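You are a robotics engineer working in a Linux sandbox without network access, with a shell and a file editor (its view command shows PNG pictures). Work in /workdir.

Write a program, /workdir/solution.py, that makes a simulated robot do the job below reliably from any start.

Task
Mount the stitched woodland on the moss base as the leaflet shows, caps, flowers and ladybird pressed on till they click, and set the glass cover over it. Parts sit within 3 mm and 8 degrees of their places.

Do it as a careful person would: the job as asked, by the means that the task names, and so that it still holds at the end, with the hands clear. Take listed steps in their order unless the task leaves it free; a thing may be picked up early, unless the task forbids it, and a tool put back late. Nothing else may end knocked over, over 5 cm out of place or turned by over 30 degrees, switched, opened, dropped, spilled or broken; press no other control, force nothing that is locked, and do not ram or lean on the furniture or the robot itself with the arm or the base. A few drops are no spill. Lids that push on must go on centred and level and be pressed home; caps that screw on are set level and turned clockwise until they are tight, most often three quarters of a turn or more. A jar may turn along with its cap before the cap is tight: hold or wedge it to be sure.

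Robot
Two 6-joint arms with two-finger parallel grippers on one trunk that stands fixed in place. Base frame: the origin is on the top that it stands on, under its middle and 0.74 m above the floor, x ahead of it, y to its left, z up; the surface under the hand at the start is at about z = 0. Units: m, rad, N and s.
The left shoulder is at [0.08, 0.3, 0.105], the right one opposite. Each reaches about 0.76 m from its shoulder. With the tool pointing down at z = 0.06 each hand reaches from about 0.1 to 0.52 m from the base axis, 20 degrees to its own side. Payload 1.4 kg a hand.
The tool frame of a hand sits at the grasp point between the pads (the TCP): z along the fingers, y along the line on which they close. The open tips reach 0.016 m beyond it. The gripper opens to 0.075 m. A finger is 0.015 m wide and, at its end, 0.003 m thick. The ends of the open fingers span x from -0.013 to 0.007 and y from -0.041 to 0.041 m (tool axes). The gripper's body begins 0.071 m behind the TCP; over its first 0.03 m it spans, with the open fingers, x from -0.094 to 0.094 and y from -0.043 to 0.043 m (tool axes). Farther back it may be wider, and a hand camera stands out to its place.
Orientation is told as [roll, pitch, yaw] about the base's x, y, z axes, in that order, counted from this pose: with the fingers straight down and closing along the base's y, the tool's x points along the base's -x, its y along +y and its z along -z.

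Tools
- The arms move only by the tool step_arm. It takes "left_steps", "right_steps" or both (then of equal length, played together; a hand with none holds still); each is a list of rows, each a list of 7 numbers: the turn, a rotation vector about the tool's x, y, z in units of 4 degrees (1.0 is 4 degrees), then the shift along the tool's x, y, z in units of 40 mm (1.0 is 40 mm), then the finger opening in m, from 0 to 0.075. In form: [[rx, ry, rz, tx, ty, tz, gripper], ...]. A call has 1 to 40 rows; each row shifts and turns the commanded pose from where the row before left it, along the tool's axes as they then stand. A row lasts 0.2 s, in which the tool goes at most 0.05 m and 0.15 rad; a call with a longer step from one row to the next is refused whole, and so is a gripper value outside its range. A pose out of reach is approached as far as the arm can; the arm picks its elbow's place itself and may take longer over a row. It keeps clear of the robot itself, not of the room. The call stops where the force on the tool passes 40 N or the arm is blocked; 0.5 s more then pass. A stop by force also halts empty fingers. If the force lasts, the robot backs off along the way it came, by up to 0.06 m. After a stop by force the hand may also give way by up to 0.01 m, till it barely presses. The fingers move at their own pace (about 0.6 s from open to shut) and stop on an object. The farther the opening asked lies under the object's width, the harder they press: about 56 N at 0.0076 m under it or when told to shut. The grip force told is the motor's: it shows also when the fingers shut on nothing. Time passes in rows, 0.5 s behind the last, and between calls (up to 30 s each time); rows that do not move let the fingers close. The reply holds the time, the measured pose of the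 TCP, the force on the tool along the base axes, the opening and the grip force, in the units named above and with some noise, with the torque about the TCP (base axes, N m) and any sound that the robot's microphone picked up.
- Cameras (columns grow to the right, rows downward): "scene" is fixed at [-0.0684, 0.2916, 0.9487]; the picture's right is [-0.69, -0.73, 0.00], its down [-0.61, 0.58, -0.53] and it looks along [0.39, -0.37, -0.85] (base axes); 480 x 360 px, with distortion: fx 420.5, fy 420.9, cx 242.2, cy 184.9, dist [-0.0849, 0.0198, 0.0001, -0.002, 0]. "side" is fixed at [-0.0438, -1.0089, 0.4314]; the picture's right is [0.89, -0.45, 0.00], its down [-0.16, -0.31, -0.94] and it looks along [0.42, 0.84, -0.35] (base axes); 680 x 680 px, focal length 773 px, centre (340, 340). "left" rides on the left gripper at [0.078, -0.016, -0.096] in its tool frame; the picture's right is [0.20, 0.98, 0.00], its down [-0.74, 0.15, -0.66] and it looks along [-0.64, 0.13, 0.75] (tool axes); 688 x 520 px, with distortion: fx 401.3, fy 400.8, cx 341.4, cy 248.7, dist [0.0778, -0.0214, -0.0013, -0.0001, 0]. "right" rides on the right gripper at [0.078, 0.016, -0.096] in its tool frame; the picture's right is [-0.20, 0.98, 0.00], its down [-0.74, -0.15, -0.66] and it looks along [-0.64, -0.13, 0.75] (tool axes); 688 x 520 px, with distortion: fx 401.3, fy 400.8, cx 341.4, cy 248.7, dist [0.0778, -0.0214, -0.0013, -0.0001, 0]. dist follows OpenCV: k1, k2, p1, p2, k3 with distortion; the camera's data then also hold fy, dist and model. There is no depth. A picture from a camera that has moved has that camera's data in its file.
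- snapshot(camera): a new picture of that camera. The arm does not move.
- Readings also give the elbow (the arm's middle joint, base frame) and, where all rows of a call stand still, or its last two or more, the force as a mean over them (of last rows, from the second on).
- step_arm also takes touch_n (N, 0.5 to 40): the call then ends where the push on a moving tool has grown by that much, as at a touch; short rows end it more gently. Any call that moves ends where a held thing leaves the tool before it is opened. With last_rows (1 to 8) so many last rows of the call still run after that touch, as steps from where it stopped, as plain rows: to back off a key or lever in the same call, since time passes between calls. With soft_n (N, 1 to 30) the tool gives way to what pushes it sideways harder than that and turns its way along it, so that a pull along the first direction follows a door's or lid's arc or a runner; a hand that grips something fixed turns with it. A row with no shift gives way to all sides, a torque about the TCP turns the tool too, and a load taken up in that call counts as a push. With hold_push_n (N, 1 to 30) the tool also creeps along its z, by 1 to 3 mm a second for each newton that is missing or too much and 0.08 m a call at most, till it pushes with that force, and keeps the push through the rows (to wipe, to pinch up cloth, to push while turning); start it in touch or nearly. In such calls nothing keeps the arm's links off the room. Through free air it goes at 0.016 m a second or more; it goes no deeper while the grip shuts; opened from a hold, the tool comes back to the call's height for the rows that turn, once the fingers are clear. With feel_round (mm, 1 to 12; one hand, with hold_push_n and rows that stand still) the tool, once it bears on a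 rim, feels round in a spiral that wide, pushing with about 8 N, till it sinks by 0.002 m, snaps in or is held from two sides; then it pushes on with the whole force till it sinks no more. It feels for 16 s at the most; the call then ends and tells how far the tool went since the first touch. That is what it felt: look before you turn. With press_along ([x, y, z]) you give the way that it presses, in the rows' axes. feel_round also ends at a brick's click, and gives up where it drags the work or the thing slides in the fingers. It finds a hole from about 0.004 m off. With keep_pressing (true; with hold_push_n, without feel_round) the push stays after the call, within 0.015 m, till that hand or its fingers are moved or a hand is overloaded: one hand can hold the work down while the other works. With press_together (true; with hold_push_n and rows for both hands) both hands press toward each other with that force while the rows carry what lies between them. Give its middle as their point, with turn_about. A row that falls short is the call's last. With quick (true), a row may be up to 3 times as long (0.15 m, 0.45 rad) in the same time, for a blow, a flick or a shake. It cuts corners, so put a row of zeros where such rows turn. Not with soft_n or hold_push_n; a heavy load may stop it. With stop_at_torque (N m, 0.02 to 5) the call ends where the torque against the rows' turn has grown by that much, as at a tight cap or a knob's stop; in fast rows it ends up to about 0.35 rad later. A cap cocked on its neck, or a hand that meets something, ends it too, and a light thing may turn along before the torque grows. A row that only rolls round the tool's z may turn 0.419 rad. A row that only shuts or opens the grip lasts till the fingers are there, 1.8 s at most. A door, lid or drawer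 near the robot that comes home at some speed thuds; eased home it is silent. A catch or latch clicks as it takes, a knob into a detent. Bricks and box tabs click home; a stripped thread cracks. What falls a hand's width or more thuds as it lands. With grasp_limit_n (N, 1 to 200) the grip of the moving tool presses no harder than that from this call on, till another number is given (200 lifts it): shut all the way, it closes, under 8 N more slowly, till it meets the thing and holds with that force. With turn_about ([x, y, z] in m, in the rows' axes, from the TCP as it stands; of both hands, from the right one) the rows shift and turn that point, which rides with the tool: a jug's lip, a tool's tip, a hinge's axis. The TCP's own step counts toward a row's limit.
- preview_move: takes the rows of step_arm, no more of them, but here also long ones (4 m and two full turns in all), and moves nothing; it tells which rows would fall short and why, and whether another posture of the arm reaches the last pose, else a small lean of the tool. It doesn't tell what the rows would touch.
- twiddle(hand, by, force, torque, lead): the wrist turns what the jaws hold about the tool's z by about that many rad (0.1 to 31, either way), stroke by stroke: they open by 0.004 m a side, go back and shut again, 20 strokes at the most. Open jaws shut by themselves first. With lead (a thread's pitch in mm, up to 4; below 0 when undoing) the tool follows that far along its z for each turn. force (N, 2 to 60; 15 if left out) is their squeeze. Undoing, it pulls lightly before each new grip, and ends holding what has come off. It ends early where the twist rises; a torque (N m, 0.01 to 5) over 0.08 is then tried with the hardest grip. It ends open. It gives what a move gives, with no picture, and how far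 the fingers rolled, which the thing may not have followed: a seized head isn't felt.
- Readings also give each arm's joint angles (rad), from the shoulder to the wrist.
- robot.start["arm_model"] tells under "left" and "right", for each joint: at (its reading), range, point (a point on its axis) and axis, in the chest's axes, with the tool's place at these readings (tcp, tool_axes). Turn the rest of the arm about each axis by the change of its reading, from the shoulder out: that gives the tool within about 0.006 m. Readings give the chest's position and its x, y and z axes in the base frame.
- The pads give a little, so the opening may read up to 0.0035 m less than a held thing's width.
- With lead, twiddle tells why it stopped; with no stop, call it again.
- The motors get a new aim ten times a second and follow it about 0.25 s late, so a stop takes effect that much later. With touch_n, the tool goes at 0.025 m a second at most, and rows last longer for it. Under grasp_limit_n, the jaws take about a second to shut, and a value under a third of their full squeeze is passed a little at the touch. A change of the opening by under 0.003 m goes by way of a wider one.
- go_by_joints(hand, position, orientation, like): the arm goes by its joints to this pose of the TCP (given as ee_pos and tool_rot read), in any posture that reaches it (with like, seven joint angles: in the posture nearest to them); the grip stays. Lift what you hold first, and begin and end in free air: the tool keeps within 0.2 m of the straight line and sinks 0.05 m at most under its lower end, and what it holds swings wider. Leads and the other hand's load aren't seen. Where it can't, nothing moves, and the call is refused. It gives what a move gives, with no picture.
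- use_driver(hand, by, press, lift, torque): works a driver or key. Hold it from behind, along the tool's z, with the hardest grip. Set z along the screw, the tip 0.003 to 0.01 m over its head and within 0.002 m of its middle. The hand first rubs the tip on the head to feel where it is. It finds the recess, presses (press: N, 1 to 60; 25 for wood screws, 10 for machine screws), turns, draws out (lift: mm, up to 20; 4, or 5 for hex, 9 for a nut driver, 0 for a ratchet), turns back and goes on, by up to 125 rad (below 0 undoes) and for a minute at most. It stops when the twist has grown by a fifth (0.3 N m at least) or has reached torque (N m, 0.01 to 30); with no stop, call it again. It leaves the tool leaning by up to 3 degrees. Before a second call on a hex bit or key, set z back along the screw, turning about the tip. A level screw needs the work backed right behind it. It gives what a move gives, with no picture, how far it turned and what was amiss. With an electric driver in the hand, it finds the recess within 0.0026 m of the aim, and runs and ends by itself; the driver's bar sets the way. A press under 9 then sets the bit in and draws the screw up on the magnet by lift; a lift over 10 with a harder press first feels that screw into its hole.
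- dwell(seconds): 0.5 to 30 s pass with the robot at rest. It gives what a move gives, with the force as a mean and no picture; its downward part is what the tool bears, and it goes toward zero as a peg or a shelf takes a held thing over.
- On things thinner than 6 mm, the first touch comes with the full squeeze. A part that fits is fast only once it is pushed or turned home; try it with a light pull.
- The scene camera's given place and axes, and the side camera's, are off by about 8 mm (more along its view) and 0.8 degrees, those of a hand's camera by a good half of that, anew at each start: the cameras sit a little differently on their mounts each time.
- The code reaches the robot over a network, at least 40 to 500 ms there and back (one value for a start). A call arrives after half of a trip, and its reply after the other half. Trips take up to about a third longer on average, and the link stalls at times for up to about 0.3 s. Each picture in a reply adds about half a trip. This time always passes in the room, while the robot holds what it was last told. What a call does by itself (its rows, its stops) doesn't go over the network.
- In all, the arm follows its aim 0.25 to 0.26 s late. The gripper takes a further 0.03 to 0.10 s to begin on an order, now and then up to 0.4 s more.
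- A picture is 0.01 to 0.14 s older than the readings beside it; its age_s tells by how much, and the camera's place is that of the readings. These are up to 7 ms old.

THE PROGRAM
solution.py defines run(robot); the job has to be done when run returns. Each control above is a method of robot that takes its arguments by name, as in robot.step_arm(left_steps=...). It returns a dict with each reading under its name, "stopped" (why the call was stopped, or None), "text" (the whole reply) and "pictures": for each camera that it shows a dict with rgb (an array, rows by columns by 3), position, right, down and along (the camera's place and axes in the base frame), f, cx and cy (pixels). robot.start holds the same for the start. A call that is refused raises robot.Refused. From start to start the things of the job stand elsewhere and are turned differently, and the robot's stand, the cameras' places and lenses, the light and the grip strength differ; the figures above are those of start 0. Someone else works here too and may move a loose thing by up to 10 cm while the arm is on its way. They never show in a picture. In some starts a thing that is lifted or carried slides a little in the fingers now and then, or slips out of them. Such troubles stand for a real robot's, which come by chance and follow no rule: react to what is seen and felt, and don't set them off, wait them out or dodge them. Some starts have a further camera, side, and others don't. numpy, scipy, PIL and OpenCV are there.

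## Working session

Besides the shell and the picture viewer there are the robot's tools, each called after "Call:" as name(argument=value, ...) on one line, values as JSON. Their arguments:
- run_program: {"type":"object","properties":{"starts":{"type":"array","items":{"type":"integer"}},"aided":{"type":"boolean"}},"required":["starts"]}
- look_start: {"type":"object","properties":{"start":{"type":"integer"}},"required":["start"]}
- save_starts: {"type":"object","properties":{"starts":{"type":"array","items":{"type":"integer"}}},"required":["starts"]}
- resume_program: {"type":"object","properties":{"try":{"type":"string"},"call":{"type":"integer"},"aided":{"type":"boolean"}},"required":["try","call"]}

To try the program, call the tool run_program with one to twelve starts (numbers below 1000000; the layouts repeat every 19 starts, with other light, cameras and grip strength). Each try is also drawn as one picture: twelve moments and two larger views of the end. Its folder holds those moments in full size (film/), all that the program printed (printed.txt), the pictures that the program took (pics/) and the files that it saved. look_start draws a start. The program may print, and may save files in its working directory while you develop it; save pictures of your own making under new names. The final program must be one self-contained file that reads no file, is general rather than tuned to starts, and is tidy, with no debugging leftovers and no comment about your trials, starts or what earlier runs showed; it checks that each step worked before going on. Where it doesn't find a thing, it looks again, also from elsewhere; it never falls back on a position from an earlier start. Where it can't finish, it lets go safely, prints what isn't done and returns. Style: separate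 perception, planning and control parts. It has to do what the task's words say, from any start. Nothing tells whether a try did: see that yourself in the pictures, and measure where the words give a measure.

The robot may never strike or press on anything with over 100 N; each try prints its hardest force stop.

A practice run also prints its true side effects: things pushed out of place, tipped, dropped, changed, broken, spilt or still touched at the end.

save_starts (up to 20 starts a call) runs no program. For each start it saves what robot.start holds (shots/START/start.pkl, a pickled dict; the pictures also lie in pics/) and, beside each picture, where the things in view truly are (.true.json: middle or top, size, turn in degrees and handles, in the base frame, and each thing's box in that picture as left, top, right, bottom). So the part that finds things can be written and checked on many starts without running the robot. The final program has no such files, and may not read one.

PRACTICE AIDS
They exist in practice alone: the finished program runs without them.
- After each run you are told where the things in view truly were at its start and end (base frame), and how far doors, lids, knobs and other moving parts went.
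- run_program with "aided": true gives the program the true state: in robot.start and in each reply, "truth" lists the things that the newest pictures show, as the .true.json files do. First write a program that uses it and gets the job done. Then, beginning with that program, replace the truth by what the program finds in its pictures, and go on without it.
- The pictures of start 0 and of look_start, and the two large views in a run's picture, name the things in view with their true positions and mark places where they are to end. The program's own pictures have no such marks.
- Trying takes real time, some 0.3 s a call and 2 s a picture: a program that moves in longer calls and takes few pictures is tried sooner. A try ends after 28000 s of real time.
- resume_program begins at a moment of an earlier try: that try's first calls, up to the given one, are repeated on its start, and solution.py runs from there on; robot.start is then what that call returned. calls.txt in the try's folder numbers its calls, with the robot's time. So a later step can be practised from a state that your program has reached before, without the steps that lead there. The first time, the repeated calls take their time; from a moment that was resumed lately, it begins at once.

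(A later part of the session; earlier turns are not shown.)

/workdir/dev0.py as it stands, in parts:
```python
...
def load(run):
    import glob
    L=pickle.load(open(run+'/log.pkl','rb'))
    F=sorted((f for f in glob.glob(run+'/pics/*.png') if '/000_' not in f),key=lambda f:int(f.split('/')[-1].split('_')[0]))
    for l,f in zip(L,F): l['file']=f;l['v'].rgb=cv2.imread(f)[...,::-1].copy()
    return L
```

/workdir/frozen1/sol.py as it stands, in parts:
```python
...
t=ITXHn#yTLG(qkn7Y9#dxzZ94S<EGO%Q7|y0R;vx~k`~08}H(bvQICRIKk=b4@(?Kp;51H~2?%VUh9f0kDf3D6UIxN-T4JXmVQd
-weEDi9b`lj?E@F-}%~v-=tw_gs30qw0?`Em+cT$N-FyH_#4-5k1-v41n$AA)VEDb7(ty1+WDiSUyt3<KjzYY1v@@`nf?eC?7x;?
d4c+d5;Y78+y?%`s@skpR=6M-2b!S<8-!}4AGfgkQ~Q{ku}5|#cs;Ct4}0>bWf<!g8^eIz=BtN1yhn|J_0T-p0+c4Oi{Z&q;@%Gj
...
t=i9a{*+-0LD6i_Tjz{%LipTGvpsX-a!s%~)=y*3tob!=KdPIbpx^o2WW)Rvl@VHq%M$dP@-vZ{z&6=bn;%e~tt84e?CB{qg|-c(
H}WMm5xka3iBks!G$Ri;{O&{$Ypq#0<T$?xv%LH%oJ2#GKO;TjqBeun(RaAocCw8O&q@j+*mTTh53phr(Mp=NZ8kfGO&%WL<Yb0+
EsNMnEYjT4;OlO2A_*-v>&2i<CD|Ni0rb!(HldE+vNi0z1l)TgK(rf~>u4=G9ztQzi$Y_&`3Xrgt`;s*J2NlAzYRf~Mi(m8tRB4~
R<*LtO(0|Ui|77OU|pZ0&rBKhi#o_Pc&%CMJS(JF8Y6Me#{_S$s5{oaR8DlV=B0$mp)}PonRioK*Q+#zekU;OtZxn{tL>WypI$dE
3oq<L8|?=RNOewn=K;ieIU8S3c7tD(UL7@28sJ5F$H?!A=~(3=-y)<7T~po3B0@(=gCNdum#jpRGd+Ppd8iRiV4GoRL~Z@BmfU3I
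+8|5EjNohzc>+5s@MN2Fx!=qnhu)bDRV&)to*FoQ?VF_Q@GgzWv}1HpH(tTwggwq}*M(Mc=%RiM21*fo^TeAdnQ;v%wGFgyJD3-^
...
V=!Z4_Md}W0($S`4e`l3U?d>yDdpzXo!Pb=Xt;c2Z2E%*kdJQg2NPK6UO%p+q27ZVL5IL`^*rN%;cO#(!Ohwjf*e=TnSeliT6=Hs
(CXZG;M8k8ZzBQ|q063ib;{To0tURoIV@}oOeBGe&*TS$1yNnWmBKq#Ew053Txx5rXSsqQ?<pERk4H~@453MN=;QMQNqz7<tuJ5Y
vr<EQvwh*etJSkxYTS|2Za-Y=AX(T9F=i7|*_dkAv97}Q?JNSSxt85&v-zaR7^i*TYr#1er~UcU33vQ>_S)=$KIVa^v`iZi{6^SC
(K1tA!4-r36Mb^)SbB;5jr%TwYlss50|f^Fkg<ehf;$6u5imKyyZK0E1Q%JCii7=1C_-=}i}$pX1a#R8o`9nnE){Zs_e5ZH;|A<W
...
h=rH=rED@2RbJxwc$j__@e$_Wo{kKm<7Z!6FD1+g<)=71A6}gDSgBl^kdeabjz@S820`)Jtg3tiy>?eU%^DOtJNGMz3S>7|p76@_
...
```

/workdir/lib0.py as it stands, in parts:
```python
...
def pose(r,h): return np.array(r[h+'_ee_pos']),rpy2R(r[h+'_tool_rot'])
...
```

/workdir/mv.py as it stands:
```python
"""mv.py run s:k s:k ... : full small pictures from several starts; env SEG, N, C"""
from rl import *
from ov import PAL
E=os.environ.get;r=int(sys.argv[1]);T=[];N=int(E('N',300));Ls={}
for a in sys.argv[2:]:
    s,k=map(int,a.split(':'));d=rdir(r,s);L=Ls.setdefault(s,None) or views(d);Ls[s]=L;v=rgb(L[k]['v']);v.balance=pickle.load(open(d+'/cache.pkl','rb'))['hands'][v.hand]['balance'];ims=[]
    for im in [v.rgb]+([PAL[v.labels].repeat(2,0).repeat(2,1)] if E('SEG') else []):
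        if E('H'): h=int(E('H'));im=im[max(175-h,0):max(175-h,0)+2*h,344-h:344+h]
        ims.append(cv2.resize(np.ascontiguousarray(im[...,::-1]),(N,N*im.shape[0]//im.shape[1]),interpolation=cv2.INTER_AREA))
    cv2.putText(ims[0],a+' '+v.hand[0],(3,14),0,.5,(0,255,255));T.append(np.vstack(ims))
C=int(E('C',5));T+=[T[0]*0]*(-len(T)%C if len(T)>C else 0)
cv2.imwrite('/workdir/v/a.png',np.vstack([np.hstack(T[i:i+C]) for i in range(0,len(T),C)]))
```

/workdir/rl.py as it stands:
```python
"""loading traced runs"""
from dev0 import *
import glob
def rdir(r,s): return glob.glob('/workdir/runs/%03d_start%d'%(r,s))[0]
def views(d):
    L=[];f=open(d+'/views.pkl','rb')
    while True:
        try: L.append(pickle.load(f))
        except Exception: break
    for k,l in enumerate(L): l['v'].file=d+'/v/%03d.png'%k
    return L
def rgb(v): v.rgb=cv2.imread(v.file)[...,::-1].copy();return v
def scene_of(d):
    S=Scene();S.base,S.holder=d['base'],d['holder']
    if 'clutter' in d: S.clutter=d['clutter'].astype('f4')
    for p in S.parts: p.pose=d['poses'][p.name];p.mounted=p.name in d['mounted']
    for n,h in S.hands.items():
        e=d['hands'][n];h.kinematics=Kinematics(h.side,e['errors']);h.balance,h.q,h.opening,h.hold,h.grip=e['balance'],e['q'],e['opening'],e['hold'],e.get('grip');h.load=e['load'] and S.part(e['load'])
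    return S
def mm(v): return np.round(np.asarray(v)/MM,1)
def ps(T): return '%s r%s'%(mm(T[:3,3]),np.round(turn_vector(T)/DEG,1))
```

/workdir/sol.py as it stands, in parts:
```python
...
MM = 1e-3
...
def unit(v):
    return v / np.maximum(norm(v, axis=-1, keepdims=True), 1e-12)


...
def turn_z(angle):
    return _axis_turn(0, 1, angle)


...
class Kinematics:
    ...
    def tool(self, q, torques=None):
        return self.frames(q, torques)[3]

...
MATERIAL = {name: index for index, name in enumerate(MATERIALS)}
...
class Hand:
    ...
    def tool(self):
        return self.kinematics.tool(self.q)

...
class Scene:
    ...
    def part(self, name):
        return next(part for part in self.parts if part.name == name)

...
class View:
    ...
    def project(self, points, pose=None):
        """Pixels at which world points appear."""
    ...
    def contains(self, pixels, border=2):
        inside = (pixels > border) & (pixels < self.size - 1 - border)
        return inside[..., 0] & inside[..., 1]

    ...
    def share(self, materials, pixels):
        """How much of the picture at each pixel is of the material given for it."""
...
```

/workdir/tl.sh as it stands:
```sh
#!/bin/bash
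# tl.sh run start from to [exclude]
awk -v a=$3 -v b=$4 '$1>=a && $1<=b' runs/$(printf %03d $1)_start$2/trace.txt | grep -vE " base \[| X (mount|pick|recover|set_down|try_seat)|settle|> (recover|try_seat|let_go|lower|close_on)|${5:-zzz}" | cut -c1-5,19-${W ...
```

View /workdir/v/a.png

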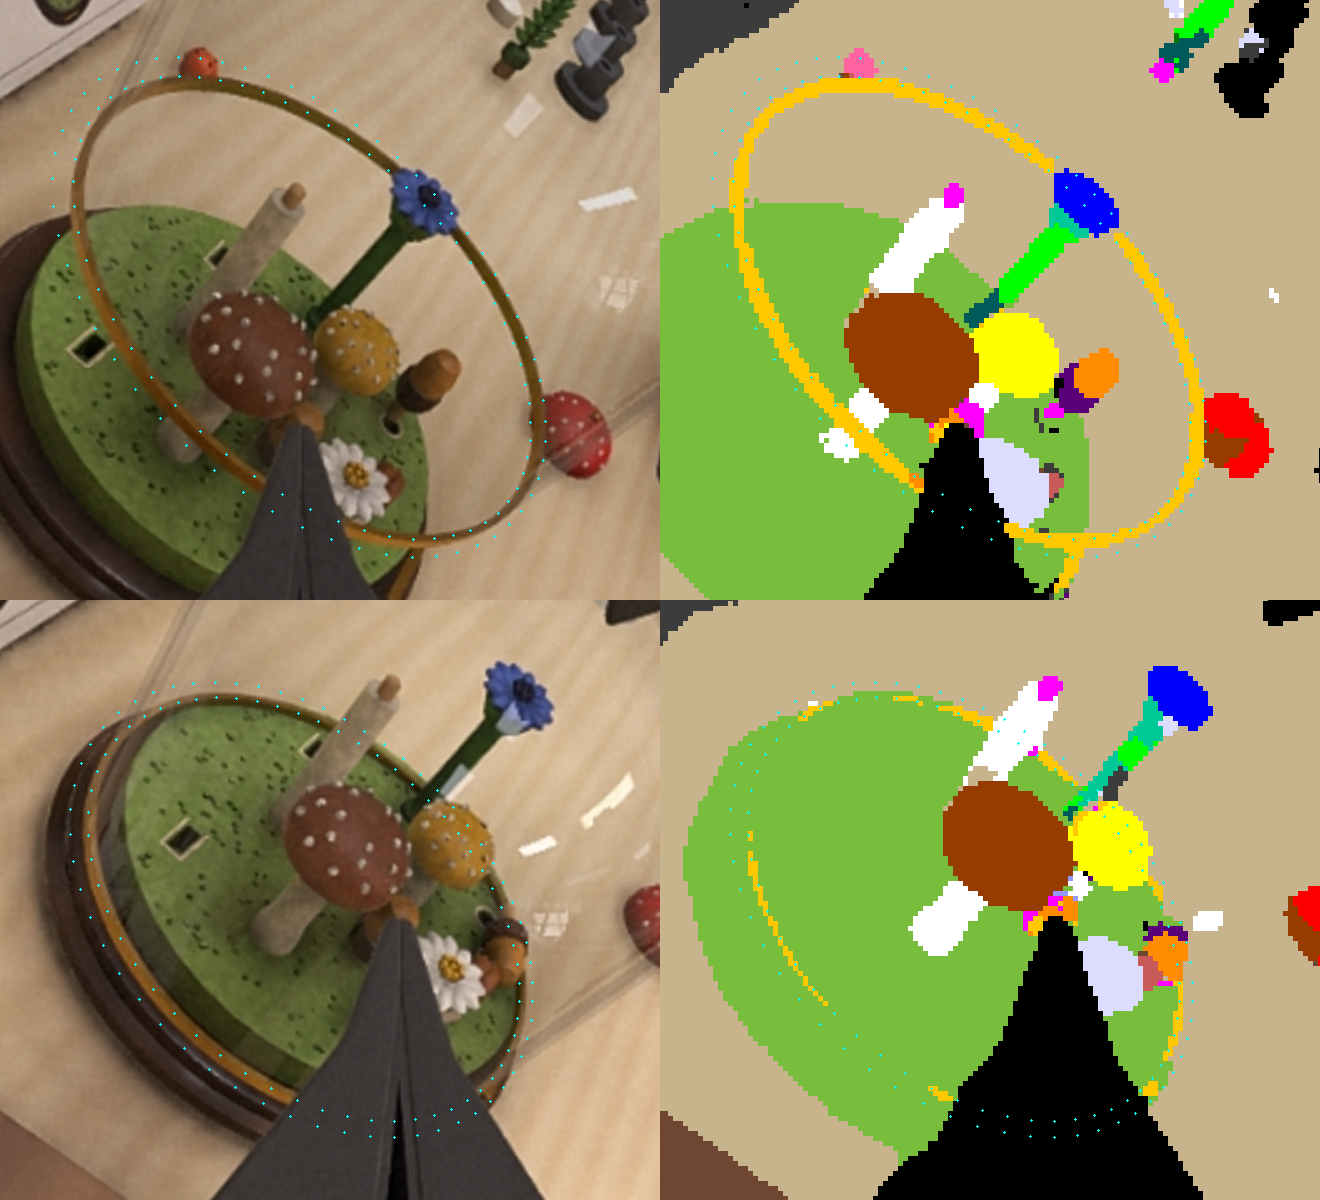

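```bash
cd /workdir && cat > tmp/cv2.py <<'E'
import sys;sys.path.insert(0,'/workdir')
from rl import *
import sol
from scipy.optimize import least_squares as LS
for s in (1,3,4,5,6,7,12,14,16,17):
    d=rdir(16,s);L=views(d);cache=pickle.load(open(d+'/cache.pkl','rb'));S=scene_of(cache);c=S.part('cover');V=[]
    for l in L:
        if 'survey' not in l['tag']: break
        v=l['v'];h=S.hands[v.hand];v.balance=h.balance;v.pose=h.kinematics.tool(v.q)@h.kinematics.mount
        if v.contains(v.project(c.pose[:3,3]),0): V.append(rgb(v))
    obs=[]
    for v in V:
        sp=turn_z(np.arange(90)*np.pi/45)[:,:3,0];P=c.pose[:3,3]*[1,1,0]+sp*.091+Z*.002;px=v.project(P);t=unit(np.roll(px,-1,0)-np.roll(px,1,0));n=t[:,::-1]*[1,-1]
        st=np.linspace(-8,8,33);sh=v.share(np.full((90,1),MATERIAL['brass']),px[:,None]+n[:,None]*st[:,None]);ok=(sh.max(1)>.8)&(sh[:,0]<.1)&(sh[:,-1]<.1)&v.contains(px,10)
        m=(sh*st).sum(1)/np.maximum(sh.sum(1),1e-6);obs.append((v,sp[ok],(px+n*m[:,None])[ok],n[ok]))
    def res(x): return np.concatenate([((v.project(np.r_[x[:2],x[3]]*MM+sp*x[2]*MM)+x[4+2*k:6+2*k]-p)*n).sum(1) for k,(v,sp,p,n) in enumerate(obs)]+[x[4:]*1.5])
    r=LS(res,np.r_[c.pose[:2,3]/MM,91,2,np.zeros(2*len(obs))],loss='soft_l1');print(s,len(V),r.x[2:4].round(2),r.fun.std().round(2),mm(c.pose[:3,3]))
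E
timeout 400 python3 tmp/cv2.py; cat nn/lab3.py; cat nn/chain2.sh
```

```text
"""python3 nn/lab3.py OUT run start [maxn] : self-label a traced, aided run"""
import sys;sys.path.insert(0,'/workdir/nn')
from label import *
from rl import *
from tt import true_base
fixed=np.array([[.06,s*.3,z,.045] for s in(1,-1) for z in(.03,.07,.11,.15)]+[[-.32*max(z-.06,0),0,z,.042] for z in np.arange(.02,.5,.03)])
KIT=make_kit()
def poses_of(t,sh,W,n=24):
    out=[]
    for az in np.arange(n if t['tilt']>1 else 1)*2*np.pi/n:
        R=turn_z(az)@turn_y(t['tilt']*DEG);c=R@turn_z(np.arange(360)*DEG);R=c[abs(wrap(heading(c)-t['yaw']*DEG)).argmin()]
        if abs(wrap(heading(R)-t['yaw']*DEG))<.1 or sh.is_round: out.append(W@shift(t['centre'])@R@shift(-sh.middle))
    return np.array(out)
def hits(v,sh,P):
    pr=[(m,c.mean(0)+.33*np.ptp(c,axis=0)*w) for m,c in sh.pieces for w in (X,-X,Y,-Y,Z,-Z,0*Z)];m,p=(np.array(c) for c in zip(*pr));s=v.material_at(v.project(apply(P,p)))
    return (s==m).sum(1)+np.isin(s,m).sum(1)*.5+(s>4).sum(1)*.5+(s==4).sum(1)*.4
def keep_list(L,thr):
    K=[];seen={}
    for k,l in enumerate(L):
        if not os.path.exists(l['v'].file): continue
        a=cv2.imread(l['v'].file,cv2.IMREAD_REDUCED_COLOR_4)[:75].astype(np.int16);P=seen.setdefault(l['v'].hand,[])
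        if all(abs(a-p).mean()>thr for p in P[-25:]): P.append(a);K.append(k)
    return K
def label(l,v,W,moss,sy):
    S=scene_of(l['state']);T=l['truth'];B=true_base(T);S.holder=W@shift([.337,sy-.035,0]);S.base=W@B if B is not None else label.base;label.base=S.base
    for n,h in S.hands.items(): h.kinematics=label.kin[n]
    own=S.hands[v.hand];oh=S.other(own);own.q=v.q;v.pose=own.tool@own.kinematics.mount
    RDo=ball_depth(v,placed(own.tool,hand_balls(own.side,v.opening)[:-1]),.002);ob=replace(oh,load=None).balls(oh.q);nl=sum(map(len,LINK_BALLS))
    RDh=np.minimum(RDo,ball_depth(v,ob[:-nl],.007));RDl=ball_depth(v,np.vstack([ob[-nl:],fixed,placed(own.kinematics.frames(v.q)[0],LINK_BALLS[0])]),.012);RD=np.minimum(RDh,RDl)
    p=match_moss(v,S.base,moss);A=np.eye(4) if p is None else v.pose@inverse(p);S.base=A@S.base
    net=v.labels.repeat(2,0).repeat(2,1);v.doubt=.05;items=[];unsure=[];lost=np.zeros((520,688),bool);cand=[]
    for t in T:
        ps_=[p for p in KIT if abs(t['size'][2]-p.shape.height)<.0007 and abs(t['size'][0]-np.ptp(p.shape.corners[:,0]))<.0035]
        if ps_:
            Wt=A@W if norm(apply(W,np.array(t['centre']))-S.base[:3,3])<.14 else W
            c=[(p,poses_of(t,p.shape,Wt)) for p in ps_];c=[(p,P,hits(v,p.shape,P)) for p,P in c if len(P)]
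            if c:
                p,P,h=max(c,key=lambda c:c[2].max()-(0 if S.part(c[0].name).pose is None else 20*min(norm(S.part(c[0].name).middle-t['centre']),.1)));cand.append((p,P[h.argmax()],t))
    for p in S.parts:
        if p.pose is not None and p.shape.kind in('ladybird','flower') and not any(c[0].shape.kind==p.shape.kind and (c[0].name==p.name or norm(c[1][:3,3]-p.pose[:3,3])<.02) for c in cand):
            hd=[h for h in S.hands.values() if h.load is p];G=[hd[0].tool@hd[0].hold,hd[0].tool@inverse(hd[0].grip.pose)] if hd else [p.pose,shift([*p.middle[:2],.018*(S.outside_holder(p.middle)<0)])]
            cand.append((p,max(G,key=lambda g:agreement(p.shape,[v],fit_pose(p.shape,[v],g,np.array([2,2,2,4,4,4]),reaches=(5,3,1.5)))+.1*(g is G[1])),None))
    known=set()
    for p,g,t in cand:
        sh=p.shape
        if not v.contains(v.project(apply(g,sh.corners)),-20).any(): continue
        if sh.kind=='cover': f=fit_pose(sh,[v],g,np.array([3,3,2,.5,.5,1]),reaches=(5,3,2));items.append((sh,f));unsure+=[(sh,f,1.5)]*int(agreement(sh,[v],f)<.27);continue
        r=1.5+min(t['tilt'],40)/8 if t else 4
        f=fit_pose(sh,[v],g,np.array([2,2,2,r,r,r]),reaches=(5,3,1.5));a=agreement(sh,[v],f);f2=gfit(sh,[v],f,np.array([1,1,1,r/2,r/2,r/2]),reaches=(1.2,.8));g2=gscore(sh,[v],f2)
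        if a>.5 or (a>.3 and g2>.6) or (a>.25 and g2>.45 and sh.kind in('flower','ladybird')): items.append((sh,f2));known.add(p.name)
        elif t and (t['tilt']<8 or a>.25): items.append((sh,f2 if a>.15 else g));unsure.append((*items[-1],1 if a>.25 else 2.5))
        else: lost|=hull(v,apply(g,sh.middle)+unit(np.random.normal(size=(150,3)))*(norm(sh.corners-sh.middle,axis=1).max()+.004))
    g=ground(v,S,sy,None,W);P,D=paint_parts(v,S,items);f=g['f'];L=np.full_like(net,BG);free=RD>8
    L[er(g['base'],3)&(free|(net==3))&~((net==4)&di(~free,25)&(g['gb']<.15))]=3;L[er(g['hold'],4)&(net==2)]=2;L[g['open']&er(net==1,1)]=1
    b=cv2.GaussianBlur(f,(0,0),1.3)+6;dark=(f.max(-1)<80)&(abs(np.log(b[...,0]/b[...,1])-.06)<.16)&(abs(np.log(b[...,1]/b[...,2])-.08)<.17);L[(RDh<9)&(net==4)&(dark|(RDo<9)|er(net==4,4))&(L!=3)]=4
    m=(P>0);amb=RDh<D+.01;ok=m&(~amb|(net==P)|(net!=4)&~dark);L[m&~ok&~((net==4)&dark)]=IGN;L[ok]=P[ok];L[ok&(net==4)&dark]=IGN
    L[di(m,2)&(RDl<cv2.erode(D,np.ones((5,5))))&(net!=L)]=IGN
    for sh,pose,w in unsure:
        k=int(w*MM*400/norm(apply(pose,sh.middle)-v.eye)+1.5);z=di(hull(v,apply(pose,sh.corners)),k);K=cv2.getStructuringElement(2,(2*k+1,)*2)
        L[z&(cv2.dilate(P,K)!=cv2.erode(P,K))&(L!=4)]=IGN
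    L[lost&(L!=4)]=IGN
    for name,ms in(('ladybird',(20,17)),('blue flower',(23,)),('white flower',(22,))):
        if name not in known: L[di(er(np.isin(net,ms)&~di(m,3),1),9)&~m&(g['x']<.62)&(g['x']>0)&(g['y']<.2)&(g['y']>-.82)]=IGN
    return L
if __name__=='__main__':
    d=rdir(int(sys.argv[2]),int(sys.argv[3]));L=views(d);K=keep_list(L,float(os.environ.get('THR',9)));print(len(K),'of',len(L),flush=True)
    if len(sys.argv)>4: K=[K[i] for i in np.linspace(0,len(K)-1,int(sys.argv[4])).astype(int)]
    end=L[-1]['state'];first=next(l for l in L if l['state']['base'] is not None);B0=next(true_base(l['truth']) for l in L[L.index(first)::-1]+L if true_base(l['truth']) is not None)
    W=first['state']['base']@inverse(B0);label.base=first['state']['base'];label.kin={n:h.kinematics for n,h in scene_of(end).hands.items()}
    moss=pickle.load(open(d+'/cache.pkl' if os.path.exists(d+'/cache.pkl') else 'cache/%s.pkl'%sys.argv[3],'rb'))['moss']
    import json,glob;sy=[t['centre'][1] for l in L for t in l['truth'] if t['name']=='tall toadstool stalk'][0]
    out=open(sys.argv[1],'ab');show=[]
    for i,k in enumerate(K):
        l=L[k];v=rgb(l['v']);v.rgb=np.clip(v.rgb*end['hands'][v.hand]['balance']+.5,0,255).astype(np.uint8);v.balance=np.ones(3,'f4');v.__dict__.pop('segments',None)
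        lab=label(l,v,W,moss,sy);out.write(np.dstack([v.rgb,lab]).tobytes())
        if i%max(len(K)//12,1)==0: show+=[v.rgb[:330,100:580,::-1],PAL[lab][:330,100:580,::-1]]
        v.rgb=v.F=None;v.__dict__.pop('segments',None)
    mont(show[:24],'v/lab.png',6,.62)
cd /workdir
export SOLDIR=/workdir/frozen2 OMP_NUM_THREADS=1 OPENBLAS_NUM_THREADS=1
for s in 0 2 8 9 10 15; do timeout 1500 python3 nn/lab3.py nn/real4.u8 14 $s; cp v/lab.png v/lab_$s.png; done
python3 nn/train.py nn/w5.pkl 7000 .002 nn/w4.pkl nn/real2.u8:1 nn/real3.u8:1 nn/real4.u8:1.6
echo doneTraceback (most recent call last):
  File "/workdir/tmp/cv2.py", line 2, in <module>
    from rl import *
  File "/workdir/rl.py", line 2, in <module>
    from dev0 import *
  File "/workdir/dev0.py", line 3, in <module>
    from sol import *
  File "/workdir/sol.py", line 14, in <module>
    import cv2
  File "/workdir/tmp/cv2.py", line 6, in <module>
    d=rdir(16,s);L=views(d);cache=pickle.load(open(d+'/cache.pkl','rb'));S=scene_of(cache);c=S.part('cover');V=[]
      ^^^^
NameError: name 'rdir' is not defined. Did you mean: 'dir'?
```

```bash
cd /workdir && mv tmp/cv2.py tmp/ringfit.py; rm -rf tmp/__pycache__; timeout 400 python3 tmp/ringfit.py; grep -n "cover\|brass\|COVER" nn/label.py nn/train.py | cut -c1-420
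```

```text
1 12 [90.93 -0.09] 0.46 [198.7 -54.6  -6.7]
3 12 [91.24  0.84] 0.28 [ 273.6 -374.7   -3. ]
4 13 [91.2   1.97] 0.29 [ 337.1 -445.    -1.7]
5 19 [90.53  1.18] 0.32 [ 388.  -324.9   -5.6]
6 10 [90.88  2.84] 0.28 [ 175.8 -518.2   -0.6]
7 14 [90.97  2.25] 0.23 [ 263.3 -446.3   -5. ]
12 13 [90.44  1.47] 0.46 [ 452.6 -113.9   -7.2]
14 16 [91.14  0.83] 0.25 [ 410.4 -399.2   -4.8]
16 6 [90.34  2.13] 0.31 [ 133.1 -489.6   -2.5]
17 11 [91.07  1.79] 0.35 [ 255.  -424.6   -2.6]
nn/label.py:28:    for sh,pose in sorted(items,key=lambda i:-norm(apply(i[1],i[0].middle)-v.eye)+0*(i[0].kind=='cover')):
nn/label.py:31:        if sh.kind=='cover':
nn/label.py:32:            P=apply(pose,turn_z(np.arange(1500)*np.pi/750)[:,:3,0]*COVER_RADIUS+Z*RING_HEIGHT);px=v.project(P)+d;z=norm(P-v.eye,axis=1);big=np.zeros((1560,2064),np.uint8)
nn/label.py:49:        r=v.rays(yx[:,::-1]);back=np.arange(.004+(.6*np.ptp(sh.corners[:,0]) if sh.kind!='cover' else .004),.1,.008);Q=v.eye+r[:,None]*(dd[l>0][:,None]-back)[...,None]
```

```bash
cd /workdir && W=170 ./tl.sh 16 14 446 486 "relax|travel" | head -50; echo; W=170 ./tl.sh 16 7 438 452 "relax|travel" | head -30
```

```text
 448 dip 13.3 F[-1.5 -0.9 3.8] w32.4 off [0. -0. 4.9]
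 449 !! step_arm None right joints allow a turn about the tool's z of: [3.84, -0.349] | heard: snap
 449 press 13 F[1. 1.8 13.4] w32.4 off [0.6 1.6 -2.2] CLICKED
 450 look right #133
 450 watch_base off [0.4 -0. -0.2] T [0.1 -0.7 0.3] tilt 2
 451 press 25 F[-1.3 -0.6 24. ] w32.4 off [-1.4 0.7 -5.3] CLICKED
 451 = True
 454 glide miss [0.6 -0.5 -1.4] F[0.3 0. -2.6] w47.6 
 455 look right #134
 455 watch_base 
 455 > check_seated 
 455 seated True yellow cap 0.81 [-0.1 0.3 1.4] r[-0.7 -0.1 0. ] T [-0.4 0.1 0.3] tilt 0
 455 plan white flower cost 1.4 left 28/11/10 pick 
 455 > pick ('left', 'white flower', '[204. 391.2 1. ] r[-0. -0.2 40.4]')
 458 look left #135
 458 confirm white flower 0.68 [-1.2 -0.3 1.3] r[-0. -0.2 -1.2]
 459 glide miss [1. -1.3 4.1] F[0.9 -1.7 8.5] w41.4 
 459 move_in dz -2.3
 462 = F[2.2 0.2 0.5] w28.4
 463 glide miss [-0.7 -0.9 -1.3] F[-0.1 0.3 -2.2] w28.4 
 464 look left #136
 464 measure_load 0.41 hold [-0.5 0.3 -0.6] r[0. -0. 0.] T tilt 26
 464 plan white flower cost 0.7 left 28/11/10 
 464 > mount ('left', 'white flower')
 468 look left #137
 468 watch_base off [-2. -0.2 19. ] 
 468 measure_load 0.52 hold [0.2 0.6 -0.6] r[0. -0. 0.] off [-1.7 0.6 19.1] T [-2.4 0.2 22.5] tilt 25
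 469 glide miss [-0.2 -0.7 0.5] F[0.2 -0.4 1.6] w28.4 off [0.8 -0.6 11.5]
 470 look left #138
 470 watch_base off [0.8 -1.2 11.2] T [-0.2 -1.9 14.5] tilt 26
 470 measure_load 0.58 hold [-0.4 0.7 -0.6] r[0. -0. -0.] off [1. -1.8 11.1] T [-0.2 -1.9 14.5] tilt 26
 472 dip 13.9 F[-2.3 3.1 3.2] w28.4 off [-0.5 3.5 5.3]
 473 press 13 F[0.3 -1. 13. ] w28.4 off [-2.2 3.9 -2.4] 
 474 look left #139
 474 watch_base off [-1.4 4.2 -0.6] T [-2.1 3.4 2.5] tilt 24
 475 press 25 F[0. 0.5 26.1] w28.4 off [-3.2 2.3 -7.7] 
 476 look left #140
 476 PRINT Setback: the moss base is not where it was.
 480 > seek_base 
 482 look right #141
 482 plan white flower cost 0.6 left 28/10/10 
 482 > mount ('left', 'white flower')
 484 look left #142
 484 watch_base off [0.5 -4.7 17.1] 
 484 measure_load 0.38 hold [-1.3 0.7 -0.6] r[0. -0.1 0. ] off [-0.4 -4.4 17. ] T [0.2 -4.9 20.5] tilt 26
 485 glide miss [-1.9 0.8 -0.4] F[-0.6 -0.8 1.5] w28.4 off [-0.6 -1.8 10.6]
 486 look left #143
 486 watch_base off [0.4 -3.1 10.2] T [0.1 -3.9 13.5] tilt 26
 486 measure_load 0.43 hold [-1.5 0.7 -0.6] r[0. -0.1 0. ] off [0.2 -3. 10.2] T [0.1 -3.9 13.5] tilt 26

 442 look right #133
 442 confirm white flower 0.79 [-0.2 -1. -1.9] r[0. 0.1 -0.5]
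 443 glide miss [0.9 -2.5 6.8] F[0.2 -3.2 3.4] w36.0 
 443 move_in dz 0.3
 447 = F[0. 0.7 -0.8] w28.3
 448 glide miss [1.4 1.1 6.6] F[0.1 -0.4 -1.8] w28.3 
 449 look right #134
 449 PRINT Setback: the white flower has slipped in the right hand.
 450 > put_away right
 450 > set_down right
```

```bash
cd /workdir && SEG=1 H=130 N=260 C=6 python3 mv.py 16 14:135 14:136 14:138 7:133 7:134 7:135; W=200 ./tl.sh 16 7 432 458 "relax" | grep -v look | head -24; python3 - <<'E'
from rl import *
for s,ks in((14,(0,20,40,135,136)),(7,(0,20,40,133,134,135))):
    L=views(rdir(16,s))
    for k in ks: print(s,k,[(t['centre'],t['tilt']) for t in L[k]['truth'] if 'white' in t['name'] or 'daisy' in t['name']])
E
```

```text
 432 watch_base off [-0.8 0.2 0.4] T [-0.3 0.6 0.3] tilt 3
 433 press 25 F[0.2 -1. 21.8] w32.2 off [-0.8 -1.8 -3.1] CLICKED
 433 = True
 436 glide miss [0.7 0.2 3.5] F[1. -1. -2.3] w47.3 
 437 watch_base 
 437 > check_seated 
 437 seated True yellow cap 0.85 [-0.2 0. 0.7] r[-0.1 -0.4 -0. ] T [-0.1 -0.8 0.3] tilt 0
 437 plan white flower cost 8.7 right 28/11/-40 pick spot 
 437 > pick ('right', 'white flower', '[137.4 266. -1.4] r[0.1 0. 7.1]')
 439 travel left [0.8 -0.3 1.35 1.3 0. 0. ] miss [0.7 -0.1 -1.5]
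 440 travel left [1.5 -0.3 1.35 1.3 0. 0. ] miss [-3. 1.9 0.3]
 441 travel right [1.29 0.87 0.99 0.82 0.55 -0.74] miss [1.3 -2.2 6.3]
 442 confirm white flower 0.79 [-0.2 -1. -1.9] r[0. 0.1 -0.5]
 443 glide miss [0.9 -2.5 6.8] F[0.2 -3.2 3.4] w36.0 
 443 move_in dz 0.3
 447 = F[0. 0.7 -0.8] w28.3
 448 glide miss [1.4 1.1 6.6] F[0.1 -0.4 -1.8] w28.3 
 449 PRINT Setback: the white flower has slipped in the right hand.
 450 > put_away right
 450 > set_down right
 452 travel right [-1.45 -0.02 2.25 0.66 0.64 -1.08] miss [1.7 -0.2 6.8]
 453 glide miss [0.8 0.9 6.1] F[0.4 -0.4 1.8] w28.3 off [280.8 499.3 -69.3]
 456 glide miss [-0.4 -0.2 4.5] F[1.5 0.2 -2.4] w41.6 
 457 confirm white flower 0.71 [-2.1 1.1 -1.5] r[-0.1 -0.3 -1.3]
14 0 []
14 20 []
14 40 []
14 135 []
14 136 []
7 0 []
7 20 []
7 40 []
7 133 []
7 134 []
7 135 []
```

View /workdir/v/a.png

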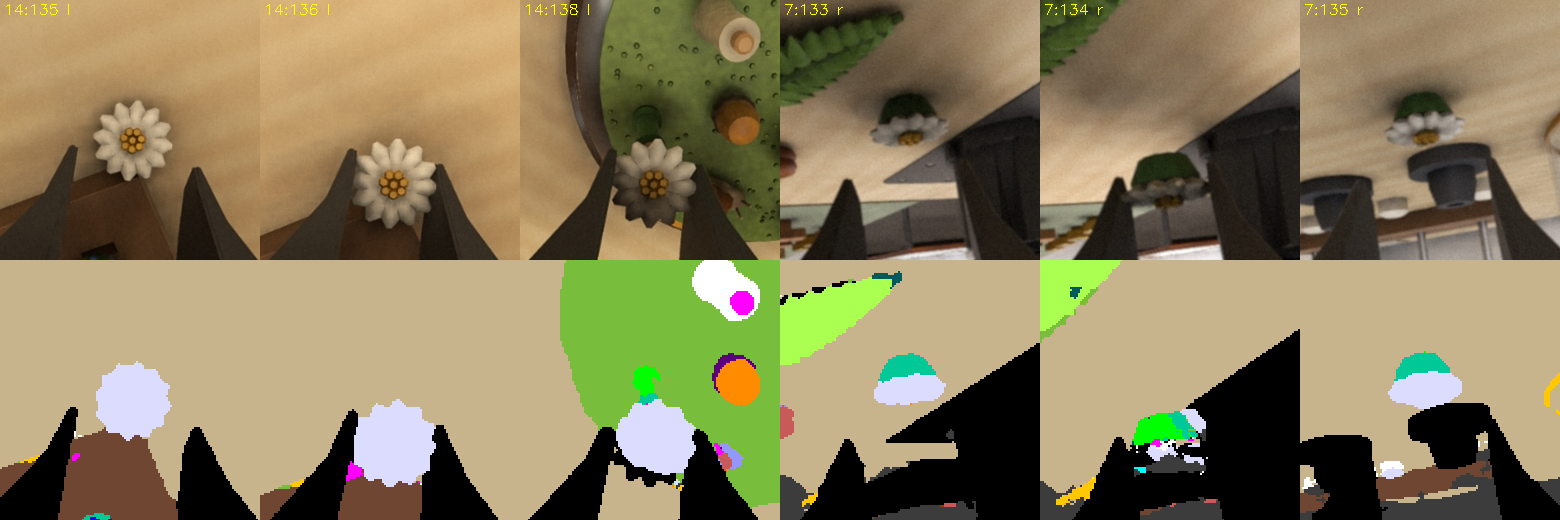

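```bash
cd /workdir && python3 - <<'E'
import json,glob,collections
R=collections.defaultdict(dict)
for f in glob.glob('shots/*/**/*.true.json',recursive=True):
    s=int(f.split('/')[1]);d=json.load(open(f));T=d if isinstance(d,list) else d.get('things',d)
    for t in T:
        if t.get('tilt',0)>4: R[s][t['name']]=t['tilt']
for s in sorted(R,key=lambda s:(s%19,s)): print(s%19,s,R[s])
E
sed -n 1,118p src/40_views.py | grep -n "def \|class " 
```

```text
0 0 {'tall fern': 93, 'short fern': 93}
1 1 {'stitched acorn': 90, 'short fern': 93, 'short toadstool stalk': 95}
2 2 {'tall fern': 93, 'short fern': 93}
3 3 {'tall fern': 93, 'short fern': 93}
4 4 {'tall fern': 93, 'short fern': 93, 'flower head': 15}
5 5 {'tall fern': 93, 'short fern': 93, 'flower head': 180}
6 6 {'stitched snail': 90, 'tall fern': 93, 'short fern': 93}
7 7 {'stitched snail': 90, 'stitched acorn': 90, 'tall fern': 93, 'short fern': 93}
8 8 {'tall fern': 93, 'short fern': 93}
9 9 {'tall fern': 93, 'short fern': 93}
10 10 {'tall fern': 93, 'short fern': 93}
11 11 {'tall fern': 93, 'short fern': 93}
12 12 {'stitched acorn': 90, 'tall fern': 93, 'short fern': 93}
13 13 {'tall fern': 93, 'short fern': 93}
14 14 {'tall fern': 93, 'short fern': 93, 'flower head': 27}
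15 15 {'tall fern': 93, 'short fern': 93}
16 16 {'stitched snail': 90, 'stitched acorn': 98, 'tall fern': 93, 'short fern': 93}
17 17 {'tall fern': 93, 'short fern': 93}
18 18 {'tall fern': 93, 'short fern': 93}
5:class View:
8:    def __init__(self, hand, picture, opening, balance=None):
21:    def eye(self):
24:    def project(self, points, pose=None):
35:    def bearings(self, pixels):
43:    def rays(self, pixels):
46:    def on_level(self, pixels, height):
51:    def contains(self, pixels, border=2):
56:    def segments(self):
59:    def shed(self):
65:    def labels(self):
68:    def material_at(self, pixels):
73:    def share(self, materials, pixels):
86:    def blobs(self):
96:def sample(image, pixels):
102:def square_grid(half, pitch):
108:def best_match(image, template):
```

```bash
cd /workdir && grep -n "COVER_RADIUS\|entry_of\|ground_slack\|\.gaps(" src/*.py *.py nn/*.py | grep -v "^sol.py\|^solution" | cut -c1-170; cat dry.py t_route.py; sed -n 56,95p src/40_views.py
```

```text
src/30_kit.py:7:BASE_RADIUS, MOSS_RADIUS, COVER_RADIUS = 0.106, 0.089, 0.094
src/50_parts.py:19:    ring = spokes * COVER_RADIUS + Z * RING_HEIGHT
src/50_parts.py:209:    ring = np.exp(-((norm(square_grid(0.11, pitch), axis=-1) - COVER_RADIUS) / pitch) ** 2)
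src/60_paths.py:51:    def gaps(self, balls, ground_slack=0.0):
src/60_paths.py:54:        gaps = np.minimum(self.scene.ground_distance(flat[:, :3]) + ground_slack,
src/60_paths.py:75:                gaps = np.minimum(self.gaps(balls).min(-1), self_gap(self.hand.side, postures[some]))
src/62_grips.py:71:                and shape.gaps(placed(pose, body[body[:, 2] < -0.03])).min() > 0:
src/62_grips.py:78:def entry_of(shape):
src/62_grips.py:118:            gaps = (space.gaps(balls, 4 * MM - foot) - doubt).min(-1)
src/62_grips.py:176:        Space(scene, hands[0], [part], other=None).gaps(placed(spots, part.shape.balls), np.inf).min(1),
src/62_grips.py:200:                and space.gaps(hand.balls(postures[k]), 0.03).min() > TRAVEL_GAP:
src/80_skills.py:63:                and norm(reach.tool[:2, 3] - cover.pose[:2, 3]) < COVER_RADIUS + 0.15:
src/80_skills.py:161:                    @ self.tool_for(hand, entry_of(hand.load.shape)))
src/80_skills.py:171:        too_high = np.clip(self.offset(hand)[2] - entry_of(hand.load.shape), -6 * MM, 6 * MM)
src/80_skills.py:178:        foot, entry, arm.clicked = hand.hold[:3, 3], entry_of(shape), False
t5.py:6:    if m: q=Q[int(m.group(1))];g=sp.gaps(h.balls(q));F.append((self_gap(1,q).round(3),g.min().round(3),g.argmin(),q,forward(1,q)[:3,3],m.group(2)[:40]))
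t5.py:10:    l=L[i];q=l['v'].q-l['err'];g=sp.gaps(h.balls(l['v'].q));b=h.balls(l['v'].q)
nn/label.py:32:            P=apply(pose,turn_z(np.arange(1500)*np.pi/750)[:,:3,0]*COVER_RADIUS+Z*RING_HEIGHT);px=v.project(P)+d;z=norm(P-v.eye,axis=1);big=np.zeros((1560,
"""logic dry run: kinematic robot with dead band, perception stubbed by truth"""
import sys,os
os.makedirs('/workdir/tmp/999_start0',exist_ok=True);os.chdir('/workdir/tmp/999_start0');sys.path.insert(0,'/workdir')
for f in('trace.txt','views.pkl'):
    if os.path.exists(f): os.remove(f)
from devrun import *
from t_route import getscene
import fake
class Sim(fake.Fake):
    def __init__(s):
        s.q={h:np.array([0,.433,1.33,1.386,0,0]) for h in SIDES};s.t=0;s.pics=0;s.calls=0;super().__init__();s.C={h:T.copy() for h,T in s.T.items()}
    def step_arm(s,**k):
        s.calls+=1;s.t+=.8;job=ST['job']
        for h in SIDES:
            arm=job.arms.of[job.scene.hands[h]]
            for r in k.get(h+'_steps',[]):
                r=np.array(r);assert norm(r[:3])*4*DEG<=.15 and norm(r[3:6])*.04<=.05,r
                s.C[h]=s.C[h]@shift(r[3:6]*.04)@turn(r[:3]*4*DEG);s.t+=.2
                a=backward(SIDES[h],s.C[h]);q=s.q[h]
                if not(np.all(a>JOINT_LOW-.03) and np.all(a<JOINT_HIGH+.03)): print('LIMIT',a,ST['tag'])
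                s.q[h]=np.clip(q,a-arm.lead(q,1),a-arm.lead(q,-1));s.T[h]=forward(SIDES[h],s.q[h])
                if r[6]>0: s.g[h]=r[6]
                elif arm.hand.load is None: s.g[h]=ST.pop('width',0)
        r=s.rep();r.update(text='',heard='snap',left_contact_force=0,right_contact_force=0);return r
    def go_by_joints(s,hand,position,orientation,like):
        r,p,y=orientation;s.C[hand]=shift(position)@turn_z(y)@turn_y(p)@turn_x(r)@TOOL_DOWN;return s.step_arm(**{hand+'_steps':[[0]*6+[ST['job'].arms.of[ST['job'].scene.hands[hand]].fingers]]})
    def snapshot(s,camera): s.pics+=1;return super().snapshot(camera)
_co=Handler.close_on
def co(s,arm,part,grip,*a): ST['width']=grip.width-MM;return _co(s,arm,part,grip,*a)
Handler.close_on=co
Arm.strain=lambda s,q,f:np.zeros(6)
def press(a,f,n): a.glide(ST['job'].fitter.tool_for(a.hand,0))
Arm.press=press
_mi=Handler.move_in
def mi(s,arm,part,grip,tool): arm.glide(tool);return tool
Handler.move_in=mi
sol.fit_pose=lambda sh,v,g,*a,**k:g;sol.agreement=lambda *a:.9;sol.locate_base=lambda v,g,m:g
def survey(s):
    T=getscene(ST['layout']);S=s.scene;S.set_clutter(unknown_clutter())
    for arm in s.arms: arm.follow([arm.aim-[0,.5,.05,0,0,0]]);s.arms.park(arm)
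    S.base,S.holder,S.clutter,S.sought=T.base,T.holder,T.clutter,[]
    for p,t in zip(S.parts,T.parts): p.pose=t.pose
    for h in SIDES: S.hands[h].kinematics=T.hands[h].kinematics
Watcher.survey=survey
def pr(*a):
    print(*a);ST['sb']+=1
    if ST['sb']>8: raise Cap()
sol.print=pr
for n in map(int,sys.argv[1:]):
    ST.update(layout=n,sb=0,save=False,views=[]);r=Sim();t=time.process_time();print('== layout',n);wrap_run(r,cap=1e9)
    print('sim %.0f s, %d calls, %d pics, cpu %.0f, wall est %.0f min'%(r.t,r.calls,r.pics,time.process_time()-t,(r.t+.3*r.calls+2.4*r.pics+2*(time.process_time()-t))/60),flush=True)
from dev0 import *
def getscene(n):
    d=pickle.load(open('/workdir/tmp/scene%d.pkl'%n,'rb'));S=Scene();S.base=d['base'];S.holder=d['holder'];H=d['H'];H[:25]=0;H=np.minimum(H,leaflet_slope(H>0));H[93:]=.45;S.set_clutter(H)
    for h in SIDES: S.hands[h].kinematics=d['arms'][h];S.hands[h].q=np.array([.7*SIDES[h],-.3,1.35,1.3,0,0])
    for p,k in zip(S.parts,KIT): p.pose=d['poses'].get(p.name);p.shape=k.shape
    S.sought=[];return S
KIT=make_kit()
def gs(g): return '%d/%d/%d'%(g.width/MM,apply(g.pose,Z*.011)[2]/MM+.5,np.round(np.arctan2(g.pose[2,0],-g.pose[2,2])/DEG))
if __name__=='__main__':
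  for n in map(int,sys.argv[1:]):
    S=getscene(n);rng=np.random.default_rng(0);t=time.process_time();print(n,end=': ')
    for p in S.parts:
        if p.pose is not None:
            P=RoutePlanner(S,p,rng);r=P.plan()
            if r.cost==np.inf: print('\n ',p.name,'INF',np.array([P.costs(h,x,P.grips).min() for x in(p.pose,S.seat(p)) for h in S.hands.values()]).round(1),p.middle.round(2),'alone %.1f'%RoutePlanner(S,p,rng,S.parts[S.parts.index(p):]).plan().cost,end='; ')
            elif r.cost>4: print(p.name,r.hand.name[0],'hand' if r.takers else 'set' if r.spot is not None else '',gs(r.grip),'%.1f'%r.cost,end='; ')
        p.pose=S.seat(p)
    print('cpu %.0f'%(time.process_time()-t))
    def segments(self):
        return segment(np.minimum(self.rgb * self.balance, 255))

    def shed(self):
        """Keeps only the materials of the picture, which take far less memory."""
        self.segments, self.rgb = self.segments, None
        return self

    @property
    def labels(self):
        return self.segments[0][0]

    def material_at(self, pixels):
        """The likeliest material at the pixels; beyond the picture, as if the robot hid it."""
        cells = np.clip(pixels + 0.5, 0, self.size - 1).astype(int) // 2
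        return np.where(self.contains(pixels), self.labels[cells[..., 1], cells[..., 0]], ROBOT)

    def share(self, materials, pixels):
        """How much of the picture at each pixel is of the material given for it."""
        labels, shares = (maps.reshape(2, -1) for maps in self.segments)
        fine, cell = np.modf(np.clip((pixels - 0.5) / 2, 0, self.size / 2 - 1.001))
        columns, total = self.size[0] // 2, 0
        corner = (cell[..., 1] * columns + cell[..., 0]).astype(int)
        for i, j in itertools.product((0, 1), (0, 1)):
            at = corner + i + j * columns
            weight = abs(1 - i - fine[..., 0]) * abs(1 - j - fine[..., 1])
            total = total + weight * (shares[:, at] * (labels[:, at] == materials)).max(0)
        return total / 255

    @cached_property
    def blobs(self):
        """For each material of the parts, the middles of its patches, in pixels."""
        found = {}
        for material in range(ROBOT + 1, len(MATERIALS)):
            mask = (self.labels == material).astype(np.uint8)
            _, _, stats, middles = cv2.connectedComponentsWithStats(mask)
            found[material] = 2 * middles[1:][stats[1:, cv2.CC_STAT_AREA] >= 10] + 0.5
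        return found
```

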